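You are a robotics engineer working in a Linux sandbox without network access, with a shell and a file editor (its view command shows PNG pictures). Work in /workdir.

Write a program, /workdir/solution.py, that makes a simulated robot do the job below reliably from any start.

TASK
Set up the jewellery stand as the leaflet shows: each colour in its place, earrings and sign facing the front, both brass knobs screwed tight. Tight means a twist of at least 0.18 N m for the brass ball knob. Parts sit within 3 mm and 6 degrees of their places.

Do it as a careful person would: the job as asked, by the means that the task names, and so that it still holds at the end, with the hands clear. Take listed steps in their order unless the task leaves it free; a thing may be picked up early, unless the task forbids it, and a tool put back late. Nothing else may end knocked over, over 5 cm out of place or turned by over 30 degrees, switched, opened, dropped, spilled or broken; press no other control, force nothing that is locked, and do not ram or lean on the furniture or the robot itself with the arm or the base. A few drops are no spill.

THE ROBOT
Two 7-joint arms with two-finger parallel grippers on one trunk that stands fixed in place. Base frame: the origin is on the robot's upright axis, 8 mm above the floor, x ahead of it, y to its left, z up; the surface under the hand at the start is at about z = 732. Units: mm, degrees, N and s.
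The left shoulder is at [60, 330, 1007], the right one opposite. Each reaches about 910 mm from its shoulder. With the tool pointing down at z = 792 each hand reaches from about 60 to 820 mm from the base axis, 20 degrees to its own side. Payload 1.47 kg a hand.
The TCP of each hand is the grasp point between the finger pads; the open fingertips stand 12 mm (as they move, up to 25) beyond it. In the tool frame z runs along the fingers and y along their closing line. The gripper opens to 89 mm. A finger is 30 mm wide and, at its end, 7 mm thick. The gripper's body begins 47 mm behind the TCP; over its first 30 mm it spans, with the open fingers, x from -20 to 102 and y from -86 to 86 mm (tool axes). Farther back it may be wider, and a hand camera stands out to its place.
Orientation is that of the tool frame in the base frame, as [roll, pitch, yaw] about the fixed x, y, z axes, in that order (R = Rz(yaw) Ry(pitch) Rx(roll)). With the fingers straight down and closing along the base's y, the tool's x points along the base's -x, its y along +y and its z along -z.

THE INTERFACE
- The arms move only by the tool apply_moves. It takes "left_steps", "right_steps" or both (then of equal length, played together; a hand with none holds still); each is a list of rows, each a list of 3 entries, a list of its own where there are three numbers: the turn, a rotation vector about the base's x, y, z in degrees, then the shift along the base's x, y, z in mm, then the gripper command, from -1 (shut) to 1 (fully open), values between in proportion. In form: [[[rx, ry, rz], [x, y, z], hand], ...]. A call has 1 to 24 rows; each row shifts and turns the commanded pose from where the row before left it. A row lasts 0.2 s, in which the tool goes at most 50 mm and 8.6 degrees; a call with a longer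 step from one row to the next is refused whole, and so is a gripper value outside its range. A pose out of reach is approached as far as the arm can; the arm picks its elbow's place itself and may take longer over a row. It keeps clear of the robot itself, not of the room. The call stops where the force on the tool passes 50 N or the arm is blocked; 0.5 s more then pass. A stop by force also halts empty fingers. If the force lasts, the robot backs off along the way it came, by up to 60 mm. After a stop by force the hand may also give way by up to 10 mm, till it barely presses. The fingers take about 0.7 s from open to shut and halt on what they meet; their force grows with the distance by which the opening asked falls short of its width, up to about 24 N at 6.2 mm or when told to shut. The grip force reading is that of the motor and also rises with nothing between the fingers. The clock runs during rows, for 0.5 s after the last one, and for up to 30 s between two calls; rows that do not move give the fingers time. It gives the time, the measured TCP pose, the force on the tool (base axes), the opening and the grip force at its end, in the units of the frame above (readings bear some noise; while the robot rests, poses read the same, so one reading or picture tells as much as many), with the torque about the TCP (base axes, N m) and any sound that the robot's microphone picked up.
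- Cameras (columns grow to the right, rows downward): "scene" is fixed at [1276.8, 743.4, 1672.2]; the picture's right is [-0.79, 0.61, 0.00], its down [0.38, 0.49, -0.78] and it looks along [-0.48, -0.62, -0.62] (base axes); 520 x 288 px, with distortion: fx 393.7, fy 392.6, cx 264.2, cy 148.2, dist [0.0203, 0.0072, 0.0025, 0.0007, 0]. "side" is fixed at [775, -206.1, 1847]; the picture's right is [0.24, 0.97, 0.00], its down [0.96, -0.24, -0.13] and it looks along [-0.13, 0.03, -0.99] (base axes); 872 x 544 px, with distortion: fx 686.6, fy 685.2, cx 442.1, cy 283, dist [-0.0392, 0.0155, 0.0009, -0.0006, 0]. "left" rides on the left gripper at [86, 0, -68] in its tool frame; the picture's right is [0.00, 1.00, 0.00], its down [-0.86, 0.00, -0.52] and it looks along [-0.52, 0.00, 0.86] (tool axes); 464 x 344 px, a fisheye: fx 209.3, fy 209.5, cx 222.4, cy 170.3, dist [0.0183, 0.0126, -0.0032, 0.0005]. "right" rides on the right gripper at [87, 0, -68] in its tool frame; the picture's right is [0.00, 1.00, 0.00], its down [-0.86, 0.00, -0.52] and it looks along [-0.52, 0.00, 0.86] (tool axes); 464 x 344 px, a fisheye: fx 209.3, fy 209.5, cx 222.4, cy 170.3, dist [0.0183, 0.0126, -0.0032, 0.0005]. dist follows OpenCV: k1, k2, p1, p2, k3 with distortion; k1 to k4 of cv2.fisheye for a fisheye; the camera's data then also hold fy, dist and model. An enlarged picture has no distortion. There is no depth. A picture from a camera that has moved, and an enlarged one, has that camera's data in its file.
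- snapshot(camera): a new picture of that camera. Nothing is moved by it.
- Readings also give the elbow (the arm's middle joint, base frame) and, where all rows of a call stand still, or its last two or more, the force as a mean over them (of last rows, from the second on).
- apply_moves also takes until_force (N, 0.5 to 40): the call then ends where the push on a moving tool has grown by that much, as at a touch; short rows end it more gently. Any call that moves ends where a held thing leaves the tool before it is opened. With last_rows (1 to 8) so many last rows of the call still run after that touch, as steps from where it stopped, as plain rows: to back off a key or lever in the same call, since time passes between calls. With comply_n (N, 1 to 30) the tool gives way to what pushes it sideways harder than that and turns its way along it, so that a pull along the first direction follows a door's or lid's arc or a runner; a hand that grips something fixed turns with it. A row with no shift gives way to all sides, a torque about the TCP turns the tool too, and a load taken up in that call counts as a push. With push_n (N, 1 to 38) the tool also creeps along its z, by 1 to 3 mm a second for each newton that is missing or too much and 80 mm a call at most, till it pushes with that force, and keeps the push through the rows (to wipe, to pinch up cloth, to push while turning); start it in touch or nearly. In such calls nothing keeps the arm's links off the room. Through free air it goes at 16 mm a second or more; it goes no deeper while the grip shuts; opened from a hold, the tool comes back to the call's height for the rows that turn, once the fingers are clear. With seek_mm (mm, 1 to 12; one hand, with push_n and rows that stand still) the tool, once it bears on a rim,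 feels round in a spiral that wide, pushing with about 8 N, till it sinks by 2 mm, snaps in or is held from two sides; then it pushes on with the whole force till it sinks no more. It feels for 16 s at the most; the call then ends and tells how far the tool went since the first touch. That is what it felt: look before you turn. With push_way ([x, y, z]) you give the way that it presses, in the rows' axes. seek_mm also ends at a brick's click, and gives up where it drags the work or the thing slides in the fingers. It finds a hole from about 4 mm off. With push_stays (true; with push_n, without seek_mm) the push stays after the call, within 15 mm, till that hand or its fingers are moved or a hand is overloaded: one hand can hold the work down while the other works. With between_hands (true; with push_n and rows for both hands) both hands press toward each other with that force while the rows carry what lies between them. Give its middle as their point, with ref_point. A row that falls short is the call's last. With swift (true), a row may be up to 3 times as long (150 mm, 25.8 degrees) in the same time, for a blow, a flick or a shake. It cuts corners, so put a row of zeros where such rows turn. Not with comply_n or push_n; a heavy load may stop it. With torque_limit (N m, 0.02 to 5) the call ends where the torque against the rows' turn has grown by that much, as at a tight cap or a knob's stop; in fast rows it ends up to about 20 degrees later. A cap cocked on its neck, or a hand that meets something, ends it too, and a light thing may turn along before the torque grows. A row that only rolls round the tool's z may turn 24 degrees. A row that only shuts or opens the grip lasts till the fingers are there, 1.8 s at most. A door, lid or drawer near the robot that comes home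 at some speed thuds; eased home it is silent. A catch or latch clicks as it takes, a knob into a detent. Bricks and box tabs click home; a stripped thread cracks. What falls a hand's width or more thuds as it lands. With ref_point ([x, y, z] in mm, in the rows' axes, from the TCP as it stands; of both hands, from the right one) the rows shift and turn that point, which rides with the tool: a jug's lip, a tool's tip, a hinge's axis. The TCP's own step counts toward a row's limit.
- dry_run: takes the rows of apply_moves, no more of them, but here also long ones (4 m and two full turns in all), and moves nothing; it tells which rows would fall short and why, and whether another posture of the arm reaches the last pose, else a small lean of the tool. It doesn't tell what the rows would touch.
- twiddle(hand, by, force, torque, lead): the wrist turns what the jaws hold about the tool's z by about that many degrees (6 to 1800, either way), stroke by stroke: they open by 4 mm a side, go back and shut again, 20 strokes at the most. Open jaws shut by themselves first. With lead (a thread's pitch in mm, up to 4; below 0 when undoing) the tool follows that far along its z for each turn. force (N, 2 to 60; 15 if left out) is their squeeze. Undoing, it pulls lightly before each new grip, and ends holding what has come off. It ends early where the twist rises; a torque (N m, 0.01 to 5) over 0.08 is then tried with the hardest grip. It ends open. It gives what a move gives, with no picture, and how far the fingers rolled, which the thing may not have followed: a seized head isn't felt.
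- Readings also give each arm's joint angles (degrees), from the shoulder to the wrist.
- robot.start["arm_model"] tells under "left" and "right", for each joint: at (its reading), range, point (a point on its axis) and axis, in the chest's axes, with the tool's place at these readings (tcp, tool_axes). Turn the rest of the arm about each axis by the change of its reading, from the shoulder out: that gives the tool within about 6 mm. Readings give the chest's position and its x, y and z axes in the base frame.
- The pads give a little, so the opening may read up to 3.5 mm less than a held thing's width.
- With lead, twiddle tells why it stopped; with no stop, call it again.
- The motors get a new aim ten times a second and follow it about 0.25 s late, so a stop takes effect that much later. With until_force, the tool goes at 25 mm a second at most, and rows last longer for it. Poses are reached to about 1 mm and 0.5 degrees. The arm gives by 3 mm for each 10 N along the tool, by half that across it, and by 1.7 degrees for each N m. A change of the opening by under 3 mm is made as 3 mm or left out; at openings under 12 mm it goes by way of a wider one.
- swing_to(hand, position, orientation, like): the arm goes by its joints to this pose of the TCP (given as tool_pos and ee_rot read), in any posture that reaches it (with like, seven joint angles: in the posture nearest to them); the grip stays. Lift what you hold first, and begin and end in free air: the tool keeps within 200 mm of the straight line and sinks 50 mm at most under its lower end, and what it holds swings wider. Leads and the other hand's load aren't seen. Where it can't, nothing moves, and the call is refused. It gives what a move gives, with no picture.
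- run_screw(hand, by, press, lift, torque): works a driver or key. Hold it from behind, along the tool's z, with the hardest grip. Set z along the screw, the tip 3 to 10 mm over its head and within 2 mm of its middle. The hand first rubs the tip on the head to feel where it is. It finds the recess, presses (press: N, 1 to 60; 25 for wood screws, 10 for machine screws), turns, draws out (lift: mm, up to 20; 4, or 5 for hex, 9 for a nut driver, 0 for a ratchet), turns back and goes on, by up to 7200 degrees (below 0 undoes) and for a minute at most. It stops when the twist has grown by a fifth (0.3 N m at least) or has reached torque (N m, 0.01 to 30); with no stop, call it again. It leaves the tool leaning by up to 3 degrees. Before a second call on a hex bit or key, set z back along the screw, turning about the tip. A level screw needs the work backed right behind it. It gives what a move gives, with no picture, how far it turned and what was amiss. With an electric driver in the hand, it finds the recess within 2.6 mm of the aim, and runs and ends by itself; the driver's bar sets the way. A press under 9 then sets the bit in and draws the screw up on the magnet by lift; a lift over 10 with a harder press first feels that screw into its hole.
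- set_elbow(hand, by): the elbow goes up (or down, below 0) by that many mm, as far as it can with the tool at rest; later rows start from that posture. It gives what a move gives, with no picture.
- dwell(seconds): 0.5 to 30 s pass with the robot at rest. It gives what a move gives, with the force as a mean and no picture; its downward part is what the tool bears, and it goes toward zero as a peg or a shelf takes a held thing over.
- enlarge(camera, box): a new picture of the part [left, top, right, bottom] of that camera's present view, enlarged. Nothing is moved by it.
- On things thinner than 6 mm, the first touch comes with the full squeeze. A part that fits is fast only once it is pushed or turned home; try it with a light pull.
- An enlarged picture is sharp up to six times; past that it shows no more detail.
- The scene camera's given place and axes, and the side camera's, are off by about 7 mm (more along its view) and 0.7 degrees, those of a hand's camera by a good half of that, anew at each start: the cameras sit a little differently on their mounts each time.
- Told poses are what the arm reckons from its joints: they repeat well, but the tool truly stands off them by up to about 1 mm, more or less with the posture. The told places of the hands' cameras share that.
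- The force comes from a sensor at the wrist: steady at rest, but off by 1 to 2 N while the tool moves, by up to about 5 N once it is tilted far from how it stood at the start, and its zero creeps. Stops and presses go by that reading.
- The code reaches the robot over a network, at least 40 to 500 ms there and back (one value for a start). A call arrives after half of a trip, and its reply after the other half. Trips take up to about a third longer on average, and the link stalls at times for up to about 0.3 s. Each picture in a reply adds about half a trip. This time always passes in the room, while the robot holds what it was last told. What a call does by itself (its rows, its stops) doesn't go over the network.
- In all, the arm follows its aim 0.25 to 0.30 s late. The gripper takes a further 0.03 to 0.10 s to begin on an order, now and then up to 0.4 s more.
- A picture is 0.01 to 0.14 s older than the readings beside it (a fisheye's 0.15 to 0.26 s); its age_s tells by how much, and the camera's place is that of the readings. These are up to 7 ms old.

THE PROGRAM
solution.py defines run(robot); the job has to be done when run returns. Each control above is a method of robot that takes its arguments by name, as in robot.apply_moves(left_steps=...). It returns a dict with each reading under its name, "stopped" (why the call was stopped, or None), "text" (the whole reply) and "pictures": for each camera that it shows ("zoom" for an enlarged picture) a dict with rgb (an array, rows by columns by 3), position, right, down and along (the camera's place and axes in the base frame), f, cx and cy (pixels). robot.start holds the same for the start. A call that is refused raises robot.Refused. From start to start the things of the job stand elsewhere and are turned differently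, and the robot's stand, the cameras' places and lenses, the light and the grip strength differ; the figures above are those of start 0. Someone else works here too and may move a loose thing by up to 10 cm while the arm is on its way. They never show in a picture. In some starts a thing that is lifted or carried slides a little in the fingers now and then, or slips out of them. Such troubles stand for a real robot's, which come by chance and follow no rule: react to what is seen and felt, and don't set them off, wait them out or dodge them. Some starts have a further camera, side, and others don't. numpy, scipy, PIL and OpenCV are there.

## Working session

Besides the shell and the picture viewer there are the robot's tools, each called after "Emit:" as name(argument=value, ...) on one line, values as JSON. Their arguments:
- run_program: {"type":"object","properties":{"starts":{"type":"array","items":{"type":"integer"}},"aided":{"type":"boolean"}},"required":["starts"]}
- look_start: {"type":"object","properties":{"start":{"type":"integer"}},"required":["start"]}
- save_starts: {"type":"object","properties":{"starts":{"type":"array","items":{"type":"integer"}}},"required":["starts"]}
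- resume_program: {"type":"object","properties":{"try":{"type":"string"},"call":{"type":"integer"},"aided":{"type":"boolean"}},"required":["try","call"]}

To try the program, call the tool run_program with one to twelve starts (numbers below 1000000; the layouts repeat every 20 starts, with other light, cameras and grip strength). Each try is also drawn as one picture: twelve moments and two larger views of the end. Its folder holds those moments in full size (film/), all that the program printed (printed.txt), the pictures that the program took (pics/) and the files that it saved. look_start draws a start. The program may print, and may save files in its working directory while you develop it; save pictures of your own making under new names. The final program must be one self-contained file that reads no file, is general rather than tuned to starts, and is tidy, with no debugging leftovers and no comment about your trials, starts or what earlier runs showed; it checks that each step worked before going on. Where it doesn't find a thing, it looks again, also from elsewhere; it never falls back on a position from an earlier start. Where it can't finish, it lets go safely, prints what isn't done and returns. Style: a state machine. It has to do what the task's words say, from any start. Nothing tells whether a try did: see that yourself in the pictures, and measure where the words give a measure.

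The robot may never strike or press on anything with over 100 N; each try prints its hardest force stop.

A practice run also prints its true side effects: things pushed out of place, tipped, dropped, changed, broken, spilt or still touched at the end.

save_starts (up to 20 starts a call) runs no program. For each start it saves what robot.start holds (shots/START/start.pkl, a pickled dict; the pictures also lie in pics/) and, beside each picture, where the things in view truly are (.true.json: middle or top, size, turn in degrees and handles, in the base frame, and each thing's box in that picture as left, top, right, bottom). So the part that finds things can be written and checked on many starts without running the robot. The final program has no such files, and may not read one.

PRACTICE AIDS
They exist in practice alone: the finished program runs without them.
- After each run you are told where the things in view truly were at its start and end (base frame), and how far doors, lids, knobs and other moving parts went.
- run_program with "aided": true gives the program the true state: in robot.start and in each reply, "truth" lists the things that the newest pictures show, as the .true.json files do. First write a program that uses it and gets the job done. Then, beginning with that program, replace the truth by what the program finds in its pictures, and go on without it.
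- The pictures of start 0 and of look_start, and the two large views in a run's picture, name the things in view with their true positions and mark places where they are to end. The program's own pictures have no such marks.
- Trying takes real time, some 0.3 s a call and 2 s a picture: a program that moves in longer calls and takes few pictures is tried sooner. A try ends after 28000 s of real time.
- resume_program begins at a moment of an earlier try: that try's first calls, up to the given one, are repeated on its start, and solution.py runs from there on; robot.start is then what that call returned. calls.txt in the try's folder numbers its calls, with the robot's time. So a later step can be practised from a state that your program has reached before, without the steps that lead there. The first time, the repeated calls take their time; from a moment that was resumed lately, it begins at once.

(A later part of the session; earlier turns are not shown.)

```bash
cd /workdir; cat src/60_job.py
```

```text
# ---------------------------------------------------------------------------
# The job, as a state machine
# ---------------------------------------------------------------------------

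SIGHTING = 25.0
MOST_SETBACKS, MOST_MISSES, MOST_NUDGES = 15, 4, 10
KNOB_OPENING = KNOB_WIDTH + 12
TIGHT, FIRM = 0.21, 0.26  # N m: the least twist that counts, and the twist to aim at


@dataclass(eq=False)
class Step:
    """Filling one place on the stand or, if there are solids to keep off, moving a part out of their way."""

    kind: str
    index: int = 0
    part: Thing = None
    keep_off: list = field(default_factory=list)
    tight: bool = False
    done: bool = False
    plans: int = 0
    setbacks: int = 0
    nudges: int = 0
    balance: float = 0.3  # Where the top of a card or the sign is thought to be when it stands on its edge.

    def takes(self, part):
        return part.kind == self.kind and (self.kind not in LEAFLET_COLOURS
                                           or part.colour == LEAFLET_COLOURS[self.kind][self.index])

    def __str__(self):
        return f"clearing away the {self.part}" if self.keep_off else f"{self.kind} {self.index + 1}"


def sits_at(part, place):
    """Whether a part is straight and fully down in a place, which then holds it within the tolerance."""
    off, period = inverse(place) @ part.pose, SYMMETRY[part.kind]
    twist = abs((heading(off[:3, 0]) + period / 2) % period - period / 2) if period else 0
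    miss = apply(off, part.shape.middle) - part.shape.middle
    return norm(miss[:2]) < 5 and abs(miss[2]) < 2.8 and max(tilt_of(off), twist) < 4.5


def lean_in(part, slot):
    """The angle by which a card or the sign leans forward in its slot."""
    top = apply(inverse(slot) @ part.pose, 2 * part.shape.middle * Z)
    return float(np.clip(np.degrees(top[0] / (top[2] - 5)), -SLOT_PLAY, SLOT_PLAY))


class Job:
    """Each state is a method that returns the next state, or raises a Setback."""

    def __init__(self, robot):
        link, self.scene = Link(robot), Scene()
        self.hands = left, right = [Hand(link, self.scene, side) for side in ("left", "right")]
        left.other, right.other = right, left
        self.lookout = Lookout(self.scene, self.hands)
        self.steps = [Step(kind, index) for kind, places in PLACES.items() for index in range(len(places))]
        self.step, self.hand, self.move, self.target = self.steps[0], right, None, None
        self.snags, self.failed = collections.Counter(), collections.defaultdict(list)
        self.stroke, self.turned, self.misses = [], 0.0, 0
        self.surveyed = self.inspected = self.nudged = False

    def run(self, state=State.SURVEY):
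        while state:
            try:
                state = getattr(self, "on_" + state.name.lower())()
            except Setback as setback:
                print(f"{self.step}: {setback}")
                self.step.setbacks += 1
                state = State.RECOVER if self.step.setbacks < MOST_SETBACKS else State.FINISH

    @property
    def part(self):
        return self.step.part

    def place(self, step):
        return self.scene.places(step.kind)[step.index]

    def planner(self):
        return Planner(self.scene, self.hands, self.part, self.failed[self.part])

    def entry(self, reach):
        """How far above a station the part begins to engage with it."""
        return FITS[self.part.kind][1] if reach.station.seat else 0

    def tool_for_pick(self):
        return self.part.pose @ self.move.pick.variant @ self.move.grasp.pose

    def tool_over(self, pose, height):
        return shift(z=height) @ pose @ self.move.put.variant @ inverse(self.hand.grip)

    def height_left(self):
        """How far the held part is above its target."""
        return (self.hand.tool - self.tool_over(self.target, 0))[2, 3]

    def blame_grasp(self, complaint):
        self.failed[self.part].append(copy.copy(self.move))
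        return Setback(complaint)

    def clear_away(self, parts, solids):
        self.steps[:0] = [Step(part.kind, part=part, keep_off=solids) for part in parts]
        return State.CHOOSE

    def judge(self, otherwise):
        """The state that follows from where the part has just been seen."""
        step, part, place = self.step, self.part, self.place(self.step)
        if step.keep_off:
            step.done = all(gap_between((part.shape, part.pose), solid, 45) >= 45 if solid[0] is SHAPES["plinth"]
                            else gap_between((part.shape, part.pose), solid, 12) >= 12 for solid in step.keep_off)
        elif step.kind == "knob":
            miss = apply(inverse(place), part.pose[:3, 3])
            threaded = norm(miss[:2]) < 5 and abs(miss[2]) < 7
            if threaded and not step.tight:
                return State.MOUNT
            step.done = step.tight = threaded
        elif step.kind in SLOTTED:
            lean = lean_in(part, place)
            step.done = sits_at(part, place @ turn(lean * Y, 5 * Z))
            if step.done and self.inspected and abs(lean) > np.interp(step.nudges, [0, MOST_NUDGES], [2.2, SLOT_PLAY]):
                step.done = False
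                return State.NUDGE
        elif step.kind in ("post", "bridge") and any(other.tight for other in self.steps):
            step.done = self.scene.is_built_in(part)
        else:
            step.done = sits_at(part, place)
        return State.CHOOSE if step.done else otherwise

    def on_survey(self):
        scene, kinds = self.scene, list(PLACES)
        for hand in self.hands:
            if scene.plinth.pose is not None:
                hand.park()
            hand.unfold()
        self.lookout.survey()
        self.surveyed = True
        if self.part:
            return State.CHOOSE
        self.steps.sort(key=lambda s: (kinds.index(s.kind), -norm(self.place(s)[:3, 3] - scene.tray_of(s.kind).middle)))
        return self.clear_away(scene.overshadowed(), [(scene.plinth.shape, scene.plinth.pose)])

    def on_choose(self):
        """Take the next step. Among steps of one kind, parts that have given trouble come last."""
        waiting = [step for step in self.steps if not step.done]
        if not self.surveyed or not waiting:
            return State.INSPECT if self.surveyed else State.SURVEY
        waiting.sort(key=lambda step: self.inspected and step.kind not in SLOTTED)
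        placed = [step.part for step in self.steps if step.done and not step.keep_off]
        pairs = [(step, part) for step in waiting for part in self.scene.parts
                 if step.kind == waiting[0].kind and step.takes(part) and part not in placed]

        def rank(pair):
            step, part = pair
            there = part.pose is not None and norm((part.pose - self.place(step))[:3, 3]) < 8
            return (not there, self.snags[part], waiting.index(step), part is not step.part,
                    999 if part.pose is None else tilt_of(part.pose))

        self.step, self.step.part = (waiting[0], waiting[0].part) if waiting[0].keep_off else min(pairs, key=rank)
        return State.LOCATE

    def on_locate(self):
        part = self.part
        if not self.surveyed:
            return State.SURVEY
        self.scene.settle()
        if not (part.pose is not None and self.lookout.locate(part, part.pose) or self.lookout.search(part)):
            self.snags[part] += 1
            raise Setback(f"the {part} is nowhere to be seen")
        return self.judge(State.PLAN)

    def on_plan(self):
        step, part, planner = self.step, self.part, self.planner()
        step.plans += 1
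        if step.plans % 5 == 0:
            raise Setback(f"the {part} is taking many moves")
        if step.keep_off:
            self.move = planner.carry_aside(step.keep_off)
            step.done = not self.move
            return State.APPROACH if self.move else State.CHOOSE
        way = way_into(part.kind, self.place(step))
        if not self.scene.in_the_way(part, way):
            self.move = planner.first_carry(self.place(step))
            if not self.move and (self.snags[part] or planner.stray_plate or len(PLACES[part.kind]) == 1):
                self.move = planner.drag(self.place(step))
            if not self.move:
                self.snags[part] += 1
                raise Setback(f"no grip takes the {part} to its place for now")
            if self.move.manner is State.GRASP:
                return State.APPROACH
            way = way_along(part.pose, self.move.put.station.pose)
        blockers = self.scene.in_the_way(part, way)
        return self.clear_away(blockers, [(part.shape, pose) for pose in way]) if blockers else State.APPROACH

    def on_approach(self):
        self.hand = hand = self.move.hand
        part = self.part
        hand.hover(self.tool_for_pick(), self.move.pick.opening)
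        score, pose = self.scene.refind(part, hand.zoom(part.middle, part.shape.radius + 15))
        if score < FAINT:
            raise self.blame_grasp(f"the {part} is no longer where it was")
        part.pose, self.inspected = pose, False
        return self.move.manner

    def on_pull(self):
        self.hand.descend(self.tool_for_pick())
        return self.draw_near(functools.partial(self.hand.move, until_force=8))

    def on_drag(self):
        self.hand.lower_to(shift(z=2) @ self.tool_for_pick())
        self.hand.press(2, 5)
        return self.draw_near(functools.partial(self.hand.slide, force=5))

    def draw_near(self, along):
        hand, end = self.hand, self.move.put.station.pose
        tool = end @ self.move.put.variant @ self.move.grasp.pose
        along(straight(hand.aim, shift(z=(hand.aim - tool)[2, 3]) @ tool, 3))
        hand.rise(HOVER)
        self.part.pose = end
        return State.LOCATE

    def on_grasp(self):
        hand, own_weight = self.hand, self.hand.weight
        if hand.lower_to(self.tool_for_pick()) > 2:
            raise self.blame_grasp("the fingers have met something on their way down")
        if self.part.kind in SLOTTED and self.scene.gap_below(finger_shape(hand.opening), self.tool_for_pick()) < 6.5:
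            hand.open(self.move.grasp.width + 5)  # So thin a plate is caught only by fingertips that touch the ground.
            hand.press(1, 2)
        self.part.pose = self.part.pose @ self.move.pick.variant
        if not hand.pinch(self.part, self.move.grasp.width):
            raise self.blame_grasp(f"the fingers have not shut on the {self.part}")
        if not hand.lift(min(HOVER, self.entry(self.move.pick) + 22), own_weight):
            raise self.blame_grasp(f"the {self.part} does not come up freely")
        self.misses = 0
        return State.CARRY

    def on_carry(self):
        if not self.hand.try_travel(self.tool_over(self.move.put.station.pose, self.entry(self.move.put) + SIGHTING)):
            raise self.blame_grasp(f"there is no clear way for the {self.part}")
        self.hand.clear_elbow(self.tool_over(self.move.put.station.pose, 0))
        return State.ALIGN

    def on_align(self):
        """Measure the held part and its target in the same pictures."""
        scene, hand, part, move, station = self.scene, self.hand, self.part, self.move, self.move.put.station
        mouth = apply(station.pose, self.entry(move.put) * Z)
        pictures = [hand.zoom((part.middle + mouth) / 2, part.shape.radius + SIGHTING), hand.snapshot()]
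        if hand.regrip(pictures[0]) and self.misses < MOST_MISSES:
            self.misses += 1
            move.put = self.planner().put_down(hand, station) or move.put
            return State.CARRY
        board, change = scene.board_under(station.pose), None
        if board:
            change = scene.anchor(board, pictures, part)
        if change is not None:
            station.pose = change @ station.pose
        elif board is scene.plinth:
            self.surveyed = False
            raise Setback("the plinth is no longer where it was")
        on_stand = station.seat and board is scene.plinth
        self.target = scene.true_place(part.kind, station.pose, pictures) if on_stand else station.pose
        return State.SEAT if station.seat else State.SET_DOWN

    def on_seat(self):
        """Press the part home, rubbing it over the rim if it does not sink at once."""
        hand, kind, entry = self.hand, self.part.kind, self.entry(self.move.put)
        above, home = self.tool_over(self.target, entry + 2.5), FITS[kind][2]
        hand.go(straight(hand.aim, above, 7) + [above])
        weight = hand.weight
        hand.press(entry + 2.5, 6)
        if hand.weight > weight - 3.5:
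            hand.press(3, 6)
        if self.height_left() > home:
            hand.slide([shift(*point) @ hand.aim for point in (*circle(1.5, 0, 10), 0 * Z)], 3)
            hand.press(self.height_left(), 6)
        self.misses += 1
        if -7 < self.height_left() <= home or (kind in SLOTTED and self.misses >= MOST_MISSES):
            return State.RELEASE
        hand.rise(9)
        if kind == "knob" and hand.weight > weight + 0.6:  # The post comes along, so the thread has taken.
            hand.press(9, 6)
            return State.RELEASE
        hand.rise(entry + 5 + max(0, 18 - self.height_left()))
        if self.misses >= MOST_MISSES:
            raise self.blame_grasp(f"the {self.part} does not go into its place")
        return State.CARRY

    def on_set_down(self):
        self.hand.lower_to(self.tool_over(self.target, -0.5))
        return State.RELEASE

    def on_release(self):
        self.hand.open(self.move.put.opening)
        self.hand.rise(HOVER)
        variant = self.move.put.variant
        self.part.pose = self.target @ variant if tilt_of(variant) < 1 else self.target
        return State.VERIFY if self.move.put.station.goal else State.LOCATE

    def on_verify(self):
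        scene, part = self.scene, self.part
        score, pose = scene.find_in(part, [self.hand.zoom(part.middle, part.shape.radius + 15)], part.pose)
        if score < LIKELY or part.doubtful:
            return State.LOCATE
        part.pose = pose
        return self.judge(State.LOCATE)

    def on_nudge(self):
        """Straighten a plate: tip it back, which brings its foot to the slot's front, and ease its top forward."""
        step, side = self.step, np.sign(lean_in(self.part, self.place(self.step)))
        step.nudges, self.nudged = step.nudges + 1, True
        if side > 0:
            self.poke(1, -4.8)
        step.balance = self.poke(-1, np.clip(step.balance - side * (step.nudges > 1), -2.5, 2.5))
        self.part.pose = self.place(step)
        return State.VERIFY

    def poke(self, side, aim):
        """Push a plate's top from the front (1) or from behind (-1) to an aim. Returns where it has been pushed to."""
        self.hand, touch = hand, _ = self.planner().poke(self.place(self.step), side)

        def tool_at(x):
            return self.place(self.step) @ shift(x) @ touch.pose

        hand.hover(tool_at(side * RUN_UP), touch.width)
        self.scene.anchor(self.scene.plinth, [hand.zoom(self.part.middle, 70), hand.snapshot()])
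        hand.descend(tool_at(side * RUN_UP))
        hand.move(straight(hand.aim, tool_at(aim), 1) + [tool_at(aim)], until_force=3)
        reached = (hand.tool - tool_at(0))[:3, 3] @ self.place(self.step)[:3, 0]
        hand.go(straight(hand.aim, tool_at(aim + 5 * side), 1.5))
        hand.rise(HOVER)
        return reached

    def on_mount(self):
        """Bring open fingers round a knob that sits on its thread."""
        self.scene.settle()
        self.target = self.place(self.step)
        self.target[:2, 3] = (self.target[:2, 3] + self.part.pose[:2, 3]) / 2
        self.hand, self.stroke = self.planner().stroke(shift(z=1.5) @ self.target)
        self.turned = 0.0
        self.hand.hover(self.stroke[0], KNOB_OPENING)
        self.hand.descend(self.stroke[0])
        return State.SCREW

    def on_screw(self):
        """Turn the knob by one stroke, and come back with open fingers."""
        hand, axis_point = self.hand, self.target[:3, 3]
        if self.turned > 1.7 * THREAD_TURNS * 360:
            raise Setback("the knob turns without getting tight")
        slack = hand.twist(axis_point)
        if not hand.shut(KNOB_WIDTH):
            raise Setback("the fingers have not shut on the knob")
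        resists = hand.move(self.stroke, torque_limit=0.15) or hand.twist(axis_point) > slack + 0.1
        self.unwind()
        return State.TIGHTEN if resists else State.SCREW

    def unwind(self):
        hand, stroke = self.hand, self.stroke
        here = np.argmin([norm(turn_between(tool, hand.tool)) for tool in stroke])
        self.turned += 10 + here * norm(turn_between(*stroke[:2]))
        hand.open(KNOB_OPENING)
        hand.go(straight(hand.aim, stroke[here]) + stroke[here::-1])

    def on_tighten(self):
        """Turn the knob on in small steps, until the wrist feels a firm twist."""
        hand, axis_point = self.hand, self.target[:3, 3]
        slack, most = hand.twist(axis_point), 0.0
        hand.shut(KNOB_WIDTH)
        for yaw in np.arange(2.5, min(33, 7.5 * len(self.stroke) - 7), 2.5):
            hand.go([turn(-yaw * Z, axis_point) @ self.stroke[0]] * 2)
            most = max(most, hand.twist(axis_point) - slack)
            if most >= FIRM:
                break
        self.unwind()
        if most < TIGHT:
            return State.SCREW
        print(f"{self.step}: tightened with {most:.2f} N m")
        self.step.tight, self.part.pose = True, self.target
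        hand.rise(HOVER)
        return State.VERIFY

    def on_inspect(self):
        """Look the stand over. Go back to the plates, which any jolt may tip, and to whatever is not plainly in place."""
        scene = self.scene
        if self.inspected and not self.nudged:
            return State.FINISH
        self.inspected, self.nudged = True, False
        pictures = self.lookout.views(scene.plinth.middle + 40 * Z, 170)
        scene.anchor(scene.plinth, pictures)
        for step in (step for step in self.steps if not step.keep_off and step.kind != "post"):
            part = step.part
            score = scene.find_in(part, pictures, self.place(step))[0]
            step.done = score > FAINT and sits_at(part, self.place(step)) and step.kind not in SLOTTED
        return State.CHOOSE

    def on_recover(self):
        """Take a held part back to where it came from, or else set it down where it is; then get clear."""
        hand, move, step = self.hand, self.move, self.step
        if step.setbacks % 4 == 0:  # Things may not be where they are thought to be.
            self.surveyed, step.done = False, bool(step.keep_off)
        if hand.held and move.pick:
            move.put, move.pick, self.misses = move.pick, None, 0
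            return State.CARRY
        for hand in self.hands:
            hand.withdraw()
        return State.CHOOSE

    def on_finish(self):
        for hand in self.hands:
            try:
                hand.withdraw()
                hand.park()
            except Setback as setback:
                print(f"Getting clear: {setback}")
        waiting = [str(step) for step in self.steps if not step.done and not step.keep_off]
        print("Not done: " + ", ".join(waiting) if waiting else "The stand is set up.")


def run(robot):
    Job(robot).run()
```

```bash
cd /workdir; cat src/40_arm.py src/45_hand.py
```

```text
# ---------------------------------------------------------------------------
# The arms: where they reach, and how much room they need
# ---------------------------------------------------------------------------

EASY_POSTURE = np.array([0.0, 30, 0, 100, 0, 60, 0])
LONGEST_STRETCH = 641.0


class Arm:
    """The kinematics of an arm. Its methods take and give whole stacks of postures and poses."""

    def __init__(self, start, side):
        model, chest = start["arm_model"][side], shift(*start["chest position"])
        chest[:3, :3] = np.transpose(start["chest axes"])
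        self.at, self.range = np.array(model["at"]), np.array(model["range"])
        self.points, self.axes = apply(chest, model["point"]), unit(model["axis"] @ chest[:3, :3].T)
        self.tool = shift(*apply(chest, model["tcp"]))
        self.tool[:3, :3] = Rotation.from_matrix(chest[:3, :3] @ np.transpose(model["tool_axes"])).as_matrix()
        self.shoulder = self.points[1]
        self.crosses = [np.cross(np.eye(3), axis) for axis in self.axes]

    def forward(self, joints):
        """The tool's poses, and a point and the direction of each joint's axis."""
        angles = np.radians(joints - self.at)[..., None, None]
        rotation, offset, points, axes = np.tile(np.eye(3), (len(joints), 1, 1)), 0, [], []
        for i, cross in enumerate(self.crosses):
            points.append(rotation @ self.points[i] + offset)
            axes.append(rotation @ self.axes[i])
            step = np.sin(angles[:, i]) * cross + (1 - np.cos(angles[:, i])) * (cross @ cross)
            rotation = rotation + rotation @ step
            offset = points[-1] - rotation @ self.points[i]
        tools = np.tile(np.eye(4), (len(joints), 1, 1))
        tools[:, :3, :3], tools[:, :3, 3] = rotation, offset
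        return tools @ self.tool, np.stack(points, 1), np.stack(axes, 1)

    def approach(self, joints, tools, rounds, moving=np.ones(7)):
        """The postures that come nearest to the poses by the least motion, and by how far they miss them."""
        for _ in range(rounds + 1):
            reached, points, axes = self.forward(joints)
            turns = Rotation.from_matrix(tools[:, :3, :3] @ reached[:, :3, :3].transpose(0, 2, 1)).as_rotvec()
            errors = np.c_[(tools - reached)[:, :3, 3] / 1000, turns]
            slopes = np.dstack([np.cross(axes, reached[:, None, :3, 3] - points) / 1000, axes]) * moving[:, None]
            pull = np.linalg.solve(slopes.transpose(0, 2, 1) @ slopes + 2e-5 * np.eye(6), errors[..., None])
            steps = np.degrees(slopes @ pull)[..., 0]
            steps *= np.minimum(1, 25 / np.maximum(np.abs(steps).max(1, keepdims=True), 1e-9))
            joints = np.clip(joints + steps, self.range[:, 0] + 6, self.range[:, 1] - 6)
            joints[:, 3] = np.minimum(joints[:, 3], 152)
        return joints, norm(errors * [1000, 1000, 1000, 200, 200, 200])

    def postures(self, tools, any_wrist=False):
        """Postures with the elbow up for these poses, and the strain of each: infinite if it is out of reach."""
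        tools = np.reshape(tools, (-1, 4, 4))
        joints = np.tile(EASY_POSTURE, (len(tools), 1))
        out = tools[:, :3, 3] - 247 * tools[:, :3, 2] - self.shoulder
        joints[:, 0] = np.degrees(np.arctan2(out[:, 1], out[:, 0])) * np.sign(self.axes[0, 2])
        easy, _, axes = self.forward(joints)
        relative = easy[:, :3, :3].transpose(0, 2, 1) @ tools[:, :3, :3]
        roll = np.arctan2(relative[:, 1, 0] - relative[:, 0, 1], relative[:, 0, 0] + relative[:, 1, 1])
        joints[:, 6] = np.degrees(roll) * np.sign((axes[:, 6] * easy[:, :3, 2]).sum(1))
        joints, missed = self.approach(joints, tools, 9, np.arange(7) != 2)
        stretch = norm(self.forward(joints)[1][:, 4] - self.shoulder)
        strain = ((np.maximum(stretch - 600, 0) / 30) ** 2 + (joints[:, 6] / 130) ** 2 + (joints[:, 4] / 70) ** 4
                  + (np.maximum(30 - joints[:, 5], 0) / 15) ** 2)
        easy_wrist = (joints[:, 5] > 8) & (np.abs(joints[:, [4, 6]]) < [100, 160]).all(1)
        strain[~easy_wrist] = 10 if any_wrist else np.inf
        return joints, np.where((missed < 0.5) & (stretch < LONGEST_STRETCH), strain, np.inf)

    def follow(self, joints, path):
        """The postures that the arm takes along a path of poses, or None if it cannot keep to it."""
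        postures = [np.array([joints], float)]
        for tool in path:
            posture, missed = self.approach(postures[-1], tool[None], 2)
            if missed[0] > 1.5:
                return None
            postures.append(posture)
        return np.vstack(postures[1:])

    def balls(self, joints):
        """The middles of balls that cover the arm down to the gripper, for each posture, and their radii."""
        tools, points, axes = self.forward(np.reshape(joints, (-1, 7)))
        shoulder, upper, elbow, wrist = points[:, 1:5].transpose(1, 0, 2)
        back = unit(axes[:, 4] * ((elbow - wrist) * axes[:, 4]).sum(1, keepdims=True))
        elbow_out, wrist_out = (axes[:, i] * np.sign(self.shoulder[1]) for i in (3, 5))
        sag = 4 * unit(elbow - wrist - 342 * back)
        flange, crown = (tools[:, :3, 3] - behind * tools[:, :3, 2] for behind in (170, 290))
        links = [(shoulder, upper, 48, 12), (elbow - 30 * elbow_out, elbow + 80 * elbow_out, 46, 6),
                 (elbow + 55 * elbow_out, wrist + 200 * back + sag, 42, 9),
                 (elbow + 80 * elbow_out, wrist + 260 * back + 75 * elbow_out, 44, 5),
                 (wrist + 260 * back + sag, wrist + 130 * back + sag, 44, 7), (wrist + 110 * back + sag, wrist, 42, 6),
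                 (wrist + 130 * back + 25 * wrist_out, wrist + 30 * back + 70 * wrist_out, 40, 6),
                 (wrist - 20 * wrist_out, wrist + 72 * wrist_out, 41, 5), (crown, flange, 46, 6),
                 (wrist, flange, 44, 5)]
        middles = np.concatenate([np.linspace(a, b, count, axis=1) for a, b, _, count in links], axis=1)
        return middles, np.concatenate([np.full(count, radius) for *_, radius, count in links])
# ---------------------------------------------------------------------------
# The hands: moving, gripping and looking
# ---------------------------------------------------------------------------

ROWS_PER_CALL, SETTLING_ROWS = 24, 3
HIGH = 1130.0


class Setback(Exception):
    """A step has not worked out; the job goes on from a fresh look."""


def pointing_down(point, azimuth, lean=0.0):
    """A tool pose with the camera's side toward the azimuth, and the fingers leaning that way."""
    return shift(*point) @ turn(azimuth * Z) @ turn(-lean * Y) @ turn(180 * X)


def straight(start, end, step=30.0):
    """The poses on a straight line, without the first, at most step mm apart."""
    count = int(max(norm(end[:3, 3] - start[:3, 3]) / step, norm(turn_between(start, end)) / 6)) + 1
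    return [blend(start, end, share) for share in np.arange(1, count + 1) / count]


class Link:
    """The robot, with its latest readings."""

    def __init__(self, robot):
        self.robot, self.readings = robot, dict(robot.start)

    def call(self, name, **arguments):
        try:
            reply = getattr(self.robot, name)(**arguments)
        except self.robot.Refused as refusal:
            raise Setback(f"{name} was refused: {refusal}") from refusal
        self.readings.update(reply)
        return reply


class Hand:
    def __init__(self, link, scene, side):
        self.link, self.scene, self.side, self.sign = link, scene, side, 1 if side == "left" else -1
        self.arm, self.camera = Arm(link.readings, side), None
        shot = link.readings["pictures"].get(side) or link.call("snapshot", camera=side)["pictures"][side]
        self.camera = Camera(shot, self.tool)
        self.rest = pointing_down([400, 600 * self.sign, HIGH - 60], 30 * self.sign, 5)
        self.other = None
        self.aim, self.command = self.tool, 1.0
        self.held, self.grip, self.width = None, None, 0.0

    def reading(self, name):
        return np.array(self.link.readings[f"{self.side}_{name}"], float)

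    @property
    def tool(self):
        pose = shift(*self.reading("tool_pos") + (self.camera.bias if self.camera else 0))
        pose[:3, :3] = Rotation.from_euler("xyz", self.reading("ee_rot"), degrees=True).as_matrix()
        return pose

    @property
    def opening(self):
        return float(np.clip(self.reading("grip_width"), 0, OPEN))

    @property
    def weight(self):
        return -self.reading("force")[2]

    @property
    def twisted(self):
        """Whether the elbow has crept far to one side, as it does over many moves."""
        _, pitch, swivel = np.abs(self.reading("joint angles")[:3])
        return swivel * max(0.2, np.sin(np.radians(pitch))) > 18

    def call(self, name, **arguments):
        reply = self.link.call(name, **arguments)
        if self.held:
            self.held.pose = self.tool @ self.grip
        if name not in ("snapshot", "enlarge"):
            self.aim = self.tool
        return reply

    def move(self, path, **options):
        """Go through a list of poses, one in each row. Returns why the robot stopped short, or None."""
        rows = [[turn_between(a, b).tolist(), (b - a)[:3, 3].tolist(), self.command]
                for a, b in zip([self.aim, *path], path)]
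        for first in range(0, len(rows), ROWS_PER_CALL):
            steps = {f"{self.side}_steps": rows[first:first + ROWS_PER_CALL]}
            stopped = self.call("apply_moves", **steps, **options)["stopped"]
            if self.held and (self.opening < min(3, 0.4 * self.width) or "left the tool" in (stopped or "")):
                lost, self.held = self.held, None
                lost.pose = shift(z=-self.scene.gap_below(lost.shape, lost.pose)) @ lost.pose
                raise Setback(f"the {lost} has slipped out of the fingers")
            if stopped:
                return stopped
        if "push_n" not in options and norm((path[-1] - self.tool)[:3, 3]) < 2:
            self.aim = blend(path[-1], self.tool, 0.5)  # The joints stick a little, so a reading is only half believed.
        return None

    def go(self, path):
        """Move through free air."""
        stopped = self.move(path)
        if stopped:
            raise Setback(f"the {self.side} arm was stopped: {stopped}")

    def lower_to(self, tool):
        """Come straight down to a pose, feeling for anything in the way. Returns the height that is left."""
        top = max(0, (self.aim - tool)[2, 3])
        heights = [z for z in (*range(302, 13, -8), 8, 4, 1.5, 0, 0) if z <= top]
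        self.move(straight(self.aim, shift(z=heights[0]) @ tool) + [shift(z=z) @ tool for z in heights[1:]], until_force=5)
        return (self.tool - tool)[2, 3]

    def descend(self, tool):
        if self.lower_to(tool) > 2:
            raise Setback("the fingers have met something on their way down")

    def twist(self, axis_point):
        """The torque (N m) with which the fingers turn something clockwise about an upright axis."""
        return self.reading("wrist_torque")[2] + np.cross(self.tool[:3, 3] - axis_point, self.reading("force"))[2] / 1000

    def press(self, depth, force):
        """Sink by about a depth until the tool bears down with a force, giving way to the sides."""
        self.move([self.aim] * min(ROWS_PER_CALL, int(8 + depth / 2.5)), push_n=force, push_way=[0, 0, -1], comply_n=1)

    def slide(self, path, force):
        """Go along a level path while bearing down with a force."""
        self.move(path, push_n=force, push_way=[0, 0, -1])

    def rise(self, height):
        start = self.aim
        self.go([shift(z=min(z, height)) @ start for z in (2, 6, *np.arange(14, height + 12 * SETTLING_ROWS, 12))])

    def open(self, width):
        """Bring the fingers to an opening; whatever they hold is let go."""
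        command = float(np.clip(2 * width / OPEN - 1, -1, 1))
        if abs(command - self.command) > 0.02:
            self.command, self.held = command, None
            self.go([self.aim] * 2)

    def shut(self, width):
        """Shut the fingers. Returns whether they have met something of about that width."""
        self.open(0)
        return max(0.3 * width, width - 4) < self.opening < width + 4

    def pinch(self, part, width):
        """Take hold of a part. Returns whether that has worked."""
        if self.shut(width):
            grip = inverse(self.tool) @ part.pose
            self.held, self.width = part, self.opening
            self.grip = shift(y=-apply(grip, part.shape.middle * Z)[1]) @ grip
        return self.held is not None

    def lift(self, height, own_weight):
        """Lift the held part and return True, or put it back if it slides far or brings something else along."""
        for risen, step in ((6, 6), (height, height - 6)):
            self.rise(step)
            if self.weight > own_weight + 3 or self.opening < self.width - 4:
                self.press(risen, 3)
                self.open(self.width + 8)
                return False
        return True

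    def regrip(self, picture):
        """Measure how the held part sits in the fingers. Returns whether it has slid."""
        part, tool, solids = self.held, self.tool, self.scene.solids(self.held)

        def fitted(tilt, reach, spreads):
            def pose_of(values):
                return tool @ shift(*values[:3]) @ turn(values[3:] + tilt * Y, 15 * Z) @ self.grip

            return pose_of(adjust([(picture, part.shape, pose_of, solids)], spreads, reach))

        def evidence(pose):
            """Only edges that run across the picture speak for a slide, and a long slide needs more of them."""
            matches, normals = edge_matches(picture, part.shape, pose, solids)
            way = norm(apply(pose, part.shape.cloud) - apply(snug, part.shape.cloud)).max()
            belief = np.interp(way, [0, 1.5, 30], [1, 0.75, 0.35])
            return belief * matches.sum() / max(len(matches), 1) * (matches @ normals[:, 1] ** 2)

        snug = fitted(0, 2.5, [0.3, 0.3, 0.3, 1, 0.15, 1])
        slid = [fitted(tilt, reach, [6, 1, 6, 1, 8, 1]) for tilt in both_ways((8, 16, 26)) for reach in (4, 10)]
        pose = max([snug, *slid], key=evidence)
        moved = norm(apply(pose, part.shape.middle) - part.middle) > 3 or angle(pose[:3, 2], part.pose[:3, 2]) > 4
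        part.pose, self.grip = pose, inverse(tool) @ pose
        return moved

    def withdraw(self):
        """Set down whatever the hand holds, let go, and rise clear."""
        if self.held:
            self.lower_to(shift(z=-max(0, self.scene.gap_below(self.held.shape, self.held.pose))) @ self.aim)
        if self.command < -0.9 and self.opening > 1:
            self.open(self.opening + 12)
        self.held = None
        if self.room(self.tool, self.opening) < 10:
            self.rise(HOVER)

    def room(self, tool, opening):
        """The gap between the scene and the hand, with what it holds, at a pose."""
        gap = self.scene.room(hand_shape(round(opening)), tool, self.held)
        return min(gap, self.scene.room(self.held.shape, tool @ self.grip, self.held)) if self.held else gap

    def sweep_room(self, tool, *openings):
        """The same, at its least, while the fingers go from one opening to another."""
        return min(self.room(tool, opening) for opening in np.linspace(*openings, 5))

    def hover(self, tool, opening):
        """Set the fingers, where they can sweep nothing along, and go to above a pose."""
        height = next(z for z in itertools.count(0, 15) if self.sweep_room(shift(z=z) @ self.tool, self.opening, opening) > 3)
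        if height:
            self.rise(height)
        self.open(opening)
        self.travel(shift(z=HOVER) @ tool)
        self.clear_elbow(tool)

    def clear_elbow(self, tool):
        """Raise the elbow if the arm would come close to something on the straight way to a pose."""
        postures = self.arm.follow(self.reading("joint angles"), straight(self.tool, tool))
        if postures is None or self.scene.room_for_balls(*self.arm.balls(postures), self.held).min() < 12:
            self.call("set_elbow", hand=self.side, by=150)

    def passable(self, path, caution):
        """Whether the arm can follow a path and keeps clear of the scene, the more so the greater the caution."""
        postures = self.arm.follow(self.reading("joint angles"), path)
        if postures is None:
            return False
        middles, radii = self.arm.balls(np.vstack([self.reading("joint angles"), postures]))
        gaps = self.scene.room_for_balls(middles, radii, self.held)
        if gaps.min() < min(5.0, gaps[0] - 1):
            return False
        poses = [self.tool, *path]
        ends = [(pose[:3, 3], self.room(pose, self.opening)) for pose in (poses[0], poses[-1])]
        for pose in (pose for a, b in zip(poses, path) for pose in straight(a, b, 14.0)):
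            needed = min(9 * caution, *(gap - 1 + 0.15 * caution ** 2 * norm(pose[:3, 3] - end) for end, gap in ends))
            if self.room(pose, self.opening) < needed:
                return False
        return True

    def routes(self, goal):
        """Paths to a pose, the lowest first: up, across as the joints go, and down. The wrist may turn early or late."""
        start = self.tool
        if norm((goal - start)[:3, 3]) < 80 and norm(turn_between(start, goal)) < 25:
            yield straight(start, goal)
        levels = min(start[2, 3], goal[2, 3]) + np.array([0, 20, 45, 75, 110, 150, 200, 260, 330])
        for lead, level in itertools.product((0, 0.7, -0.7), levels):
            tops = []
            for end in (start, goal):
                inward = unit((self.arm.shoulder - end[:3, 3]) * [1, 1, 0])
                options = [shift(*(by * inward + max(0, level - end[2, 3]) * Z)) @ end for by in (0, 10, 25, 50, 100, 170)]
                postures, strains = self.arm.postures(options)
                tops.append(postures[np.argmax(strains < np.inf)])
            halfway = tops[0] + (tops[1] - tops[0]) * (1 + lead * np.sign(np.arange(7) - 3.5)) / 2
            across = self.arm.forward(np.r_[np.linspace(tops[0], halfway, 120), np.linspace(halfway, tops[1], 120)])[0]
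            length = np.cumsum([max(norm((b - a)[:3, 3]) / (32 if self.held else 42), norm(turn_between(a, b)) / 6.5)
                                for a, b in zip(across, across[1:])])
            steps = np.flatnonzero(np.diff(np.floor(length), prepend=0))
            yield straight(start, across[0]) + list(across[steps]) + [across[-1]] + straight(across[-1], goal)

    def try_travel(self, goal):
        """Go to a pose if there is a clear path to it. Returns whether there was one."""
        if goal is not self.rest:
            self.other.park()
            if self.twisted and not self.held:
                self.park()
        for _ in range(2):
            for caution, path in itertools.product((1.0, 0.3), self.routes(goal)):
                if self.passable(path, caution):
                    self.go(path + [goal] * SETTLING_ROWS)
                    return True
            self.call("set_elbow", hand=self.side, by=150)
        return False

    def travel(self, goal):
        if not self.try_travel(goal):
            raise Setback(f"the {self.side} arm finds no clear way")

    def park(self):
        if norm((self.rest - self.tool)[:3, 3]) > 70 or self.twisted:
            self.try_travel(self.rest)
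            self.unfold()

    def unfold(self):
        """From any posture: rise above everything on the table, and swing to the place of rest."""
        self.move(straight(self.tool, shift(z=max(0, HIGH - self.tool[2, 3])) @ self.tool))
        above = shift(z=HIGH - self.rest[2, 3]) @ self.rest
        self.call("swing_to", hand=self.side, position=above[:3, 3].tolist(),
                  orientation=Rotation.from_matrix(above[:3, :3]).as_euler("xyz", degrees=True).tolist(),
                  like=self.arm.postures(above)[0][0].tolist())

    def snapshot(self):
        return Picture(self.call("snapshot", camera=self.side)["pictures"][self.side], self.camera, self.opening)

    def zoom(self, point, radius):
        """An enlarged picture of what lies within a radius of a point."""
        wide, seen = self.camera.wide, apply(inverse(self.tool @ self.camera.mount), point)
        half = np.clip(wide.shot["f"] * np.arctan(radius / norm(seen)), 24, 0.4 * wide.size.min())
        middle = np.clip(wide.lens(seen), half, wide.size - half)
        reply = self.call("enlarge", camera=self.side, box=[*(middle - half).tolist(), *(middle + half).tolist()])
        return Picture(reply["pictures"]["zoom"], self.camera, self.opening)

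    def viewpoints(self, point, distance, earlier, part):
        """Poses from which the camera sees a point from another side than the earlier pictures, the best first."""
        azimuth = heading(point - self.arm.shoulder)
        sides = np.array([turn(bearing * Z)[:3, :3] @ turn(slant * Y)[:3, 2]
                          for slant in (8, 20, 32, 45) for bearing in range(0, 360, 30)])
        targets = point + np.vstack([circle(8, 6, 6), [[0, 0, 6]]])
        tools, costs = [], []
        for side in sides:
            eye = point + distance * side
            hidden = np.any([shape.hides(apply(inverse(pose), targets), apply(inverse(pose), eye))
                             for shape, pose in self.scene.solids(part)], axis=0).mean()
            cost = (8 * hidden + abs(angle(side, Z) - 24) / 15
                    + sum(max(0, 32 - angle(side, picture.eye - point)) / 5 for picture in earlier))
            if part and part.doubtful and abs(part.pose[2, 0]) < 0.5:
                cost += angle(side, part.pose[:3, 0]) / 3
            for twist, lean in itertools.product((-70, -35, 0, 35, 70), (0, 15, 30, 45)):
                tool = pointing_down(eye, azimuth + twist, lean) @ shift(*-self.camera.mount[:3, 3])
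                off_centre = angle((tool @ self.camera.mount)[:3, :3] @ [0, -0.15, 1], -side)
                if off_centre < 24:
                    tools.append(tool)
                    costs.append(cost + (off_centre / 18) ** 2 + norm(turn_between(self.tool, tool)) / 150)
        postures, strains = self.arm.postures(tools)
        costs = np.where(self.scene.room_for_balls(*self.arm.balls(postures)) > 25, costs + strains, np.inf)
        for index in np.argsort(costs)[:np.isfinite(costs).sum()]:
            if tools[index][2, 3] > self.scene.table + 90 and self.sweep_room(tools[index], 0, OPEN) >= 12:
                yield tools[index]
```

```bash
cd /workdir; cat src/55_look.py; cat dev.py
```

```text
# ---------------------------------------------------------------------------
# Looking round
# ---------------------------------------------------------------------------


class Lookout:
    """Takes the hand cameras to where they can see, and keeps the scene up to date."""

    def __init__(self, scene, hands):
        self.scene, self.hands = scene, hands

    def nearest_hands(self, point):
        return sorted(self.hands, key=lambda hand: norm(point - hand.arm.shoulder) + 0.2 * norm(point - hand.tool[:3, 3]))

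    def view(self, point, radius, earlier, of, by):
        hands = sorted(self.nearest_hands(point), key=lambda hand: hand is not by)
        for hand, farther in itertools.product(hands, (0, 80)):
            viewpoints = hand.viewpoints(point, max(230, 1.7 * radius) + farther, earlier, of)
            if any(map(hand.try_travel, itertools.islice(viewpoints, 0, 30, 10))):
                hand.open(OPEN)
                return hand.zoom(point, radius)
        raise Setback("no camera gets a view of the place")

    def views(self, point, radius, of=None, by=None):
        """Pictures from two sides of what is round a point: of a certain part, and by a certain hand if it can."""
        first = self.view(point, radius, [], of, by)
        return [first, self.view(point, radius, [first], of, by)]

    def finger_views(self, hand):
        """Pictures of the hand's own fingers, which also tell roughly where its camera sits."""
        views = []
        for opening in (44, OPEN):
            hand.open(opening)
            hand.call("dwell", seconds=0.5)
            views.append(hand.zoom(hand.tool[:3, 3], 0.8 * opening))
        sights = [(view, finger_shape(view.opening), lambda by, tool=view.tool: tool @ shift(*by), None) for view in views]
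        hand.camera.mount = shift(*-adjust(sights, [5, 5, 5], 10)) @ hand.camera.mount
        return views

    def find_furniture(self, pictures, reach):
        """Find the plinth, and the trays and the leaflet within reach mm of their places beside it. Returns success."""
        scene, fresh = self.scene, Scene()
        score, fresh.plinth.pose = fresh.find_fixed(fresh.plinth, pictures, [680, 0], 320, range(0, 360, 4))
        if score < LIKELY:
            return False
        fresh.table, yaws = fresh.plinth.pose[2, 3], heading(fresh.row[:3, 0]) + np.arange(-40, 41, 4)
        for tray, side in zip(fresh.boards[1:], (-1, 1)):
            score, tray.pose = fresh.find_fixed(tray, pictures, apply(fresh.row, 350 * side * Y), reach, yaws)
            tray.pose[2, 3] = fresh.table
            if score < 0.7 * LIKELY:
                return False
        score, fresh.leaflet.pose = fresh.find_leaflet(pictures, reach)
        if score < 0.7 * LIKELY:
            return False
        if scene.plinth.pose is not None:
            fresh.plinth.pose = fresh.row @ inverse(scene.row) @ scene.plinth.pose
            scene.shift_board(scene.plinth, fresh.row @ inverse(scene.row))
        scene.table = fresh.table
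        for kind, thing in fresh.fixed.items():
            scene.fixed[kind].pose = thing.pose
        return True

    def survey(self):
        """Find everything on the table, and calibrate the cameras on the way."""
        scene, overviews, fingers = self.scene, [], []
        for x, y, reach in ((620, 300, 140), (600, 200, 220), (560, 400, 300)):
            for hand in self.hands:
                hand.go(straight(hand.tool, pointing_down([x, y * hand.sign, 1095], -10 * hand.sign, 20)))
                fingers += self.finger_views(hand)
                overviews.append(hand.snapshot())
                hand.go(straight(hand.tool, hand.tool @ turn(-90 * hand.sign * Z)))
                overviews.append(hand.snapshot())
                hand.go(straight(hand.tool, hand.rest))
            if self.find_furniture(overviews, reach):
                break
        else:
            raise Setback("the plinth, its trays and the leaflet were not all found")
        close = {tray.kind: self.views(tray.middle - 20 * X, 215) for tray in scene.boards[1:]}
        close["plinth"] = [view for hand in self.hands for view in self.views(scene.plinth.middle - 20 * X, 200, by=hand)]
        pictures = sum(close.values(), overviews)
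        scene.calibrate([hand.camera for hand in self.hands], pictures, fingers)
        scene.leaflet.pose = scene.find_leaflet(overviews, reach)[1]
        for hand in self.hands:
            scene.balance_colours(hand.camera, pictures)
        loose = [part for part in scene.parts if not scene.is_built_in(part)]
        for part in loose:
            part.pose = None
        for part in sorted(loose, key=lambda part: (part.colour == "grey", -part.shape.radius)):
            tray = scene.tray_of(part.kind)
            score, pose = scene.find(part, close[tray.kind], tray.middle, 250)
            if score > FAINT:
                part.pose = scene.tidied(part, pose)
        for part in loose:
            if part.pose is None:
                self.search(part)

    def locate(self, part, before):
        """Measure the pose of a part from nearby. Returns whether it is about where it was thought to be."""
        scene = self.scene
        for _ in range(3):
            expected = part.middle
            pictures = self.views(expected, part.shape.radius + 30, of=part)
            score, pose = scene.find(part, pictures, expected, 25)
            if score < 0.9 * LIKELY:
                break
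            part.pose = scene.tidied(part, pose)
            if part.kind in SLOTTED:
                scene.orient(part, pictures, before)
            if norm((part.middle - expected)[:2]) < 25:
                return True
        return False

    def search(self, part):
        """Look for a part round where it was last seen, and then all over the table. Returns whether it is found."""
        scene = self.scene
        before = scene.tray_of(part.kind).pose if part.pose is None else part.pose
        last = np.array([*apply(before, part.shape.middle)[:2], scene.table + TRAY_TOP])
        patches = apply(scene.row, list(itertools.product((-70, 130), range(-480, 481, 240), [TRAY_TOP])))
        for middle in [last, *sorted(patches, key=lambda patch: norm(patch - last))]:
            part.pose = None
            score, part.pose = scene.find(part, self.views(middle, 170), middle, 150)
            if score > FAINT and self.locate(part, before):
                return True
        part.pose = None
        return False
from tools import *
import time,sys,os
np.set_printoptions(precision=2,suppress=True,linewidth=170)
def load(g,upto=99):
    for f in sorted(glob.glob('/workdir/src/*.py')):
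        if int(os.path.basename(f)[:2])<=upto: exec(compile(open(f).read(),f,'exec'),g)
def draw(pic,items,z=1,col=(0,0,255)):
    im=cv2.resize(np.ascontiguousarray(pic.shot['rgb'][:,:,::-1]),None,fx=z,fy=z,interpolation=cv2.INTER_CUBIC)
    for it in items:
        _,px,_=pic.outline(it[0],it[1],it[2] if len(it)>2 else [])
        for u,v in np.round((px+.5)*z-.5).astype(int): im[v:v+1+(z>1.5),u:u+1+(z>1.5)]=col
    return im
def toolpose(r,h):
    T=np.eye(4);T[:3,:3]=Rot.from_euler('xyz',r[h+'_ee_rot'],degrees=True).as_matrix();T[:3,3]=r[h+'_tool_pos'];return T
def offline(g,run,name='s.pkl'):
    s=int(run.split('start')[1].split('/')[0]);S=pickle.load(open(f'{run}/{name}','rb'));sc=g['Scene']();sc.table=S['table']
    for k,t in sc.fixed.items(): t.pose=S['fixed'][k]
    for t,p in zip(sc.parts,S['parts']): t.pose=p
    st=S.get('start') or pickle.load(open(f'shots/{s}/start.pkl','rb'))
    cams={h:g['Camera'](st['pictures'][h],toolpose(st,h)) for h in('left','right')}
    for c,m in zip(cams.values(),S['cams']): c.mount,c.gains=m
    return sc,cams,lambda n,h,w=88.9:g['Picture'](loadpic(glob.glob(f'{run}/pics/{n:03d}*.png')[0]),cams[h],w)
def jobat(g,run,n):
    class Un(pickle.Unpickler):
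        def persistent_load(self,k): return g[k]
    f=[f for f in sorted(glob.glob(f'/workdir/runs/{run}/j*.pkl')) if int(f[-8:-4])>=n][0]
    job,state,pics=Un(open(f,'rb')).load();cam={h.side:h.camera for h in job.hands}
    return job,{k:g['Picture'](shot,cam[side],w) for k,side,w,shot in pics}
def d(a,b): return np.r_[(b-a)[:3,3],Rot.from_matrix(b[:3,:3]@a[:3,:3].T).as_rotvec(degrees=True)]
```

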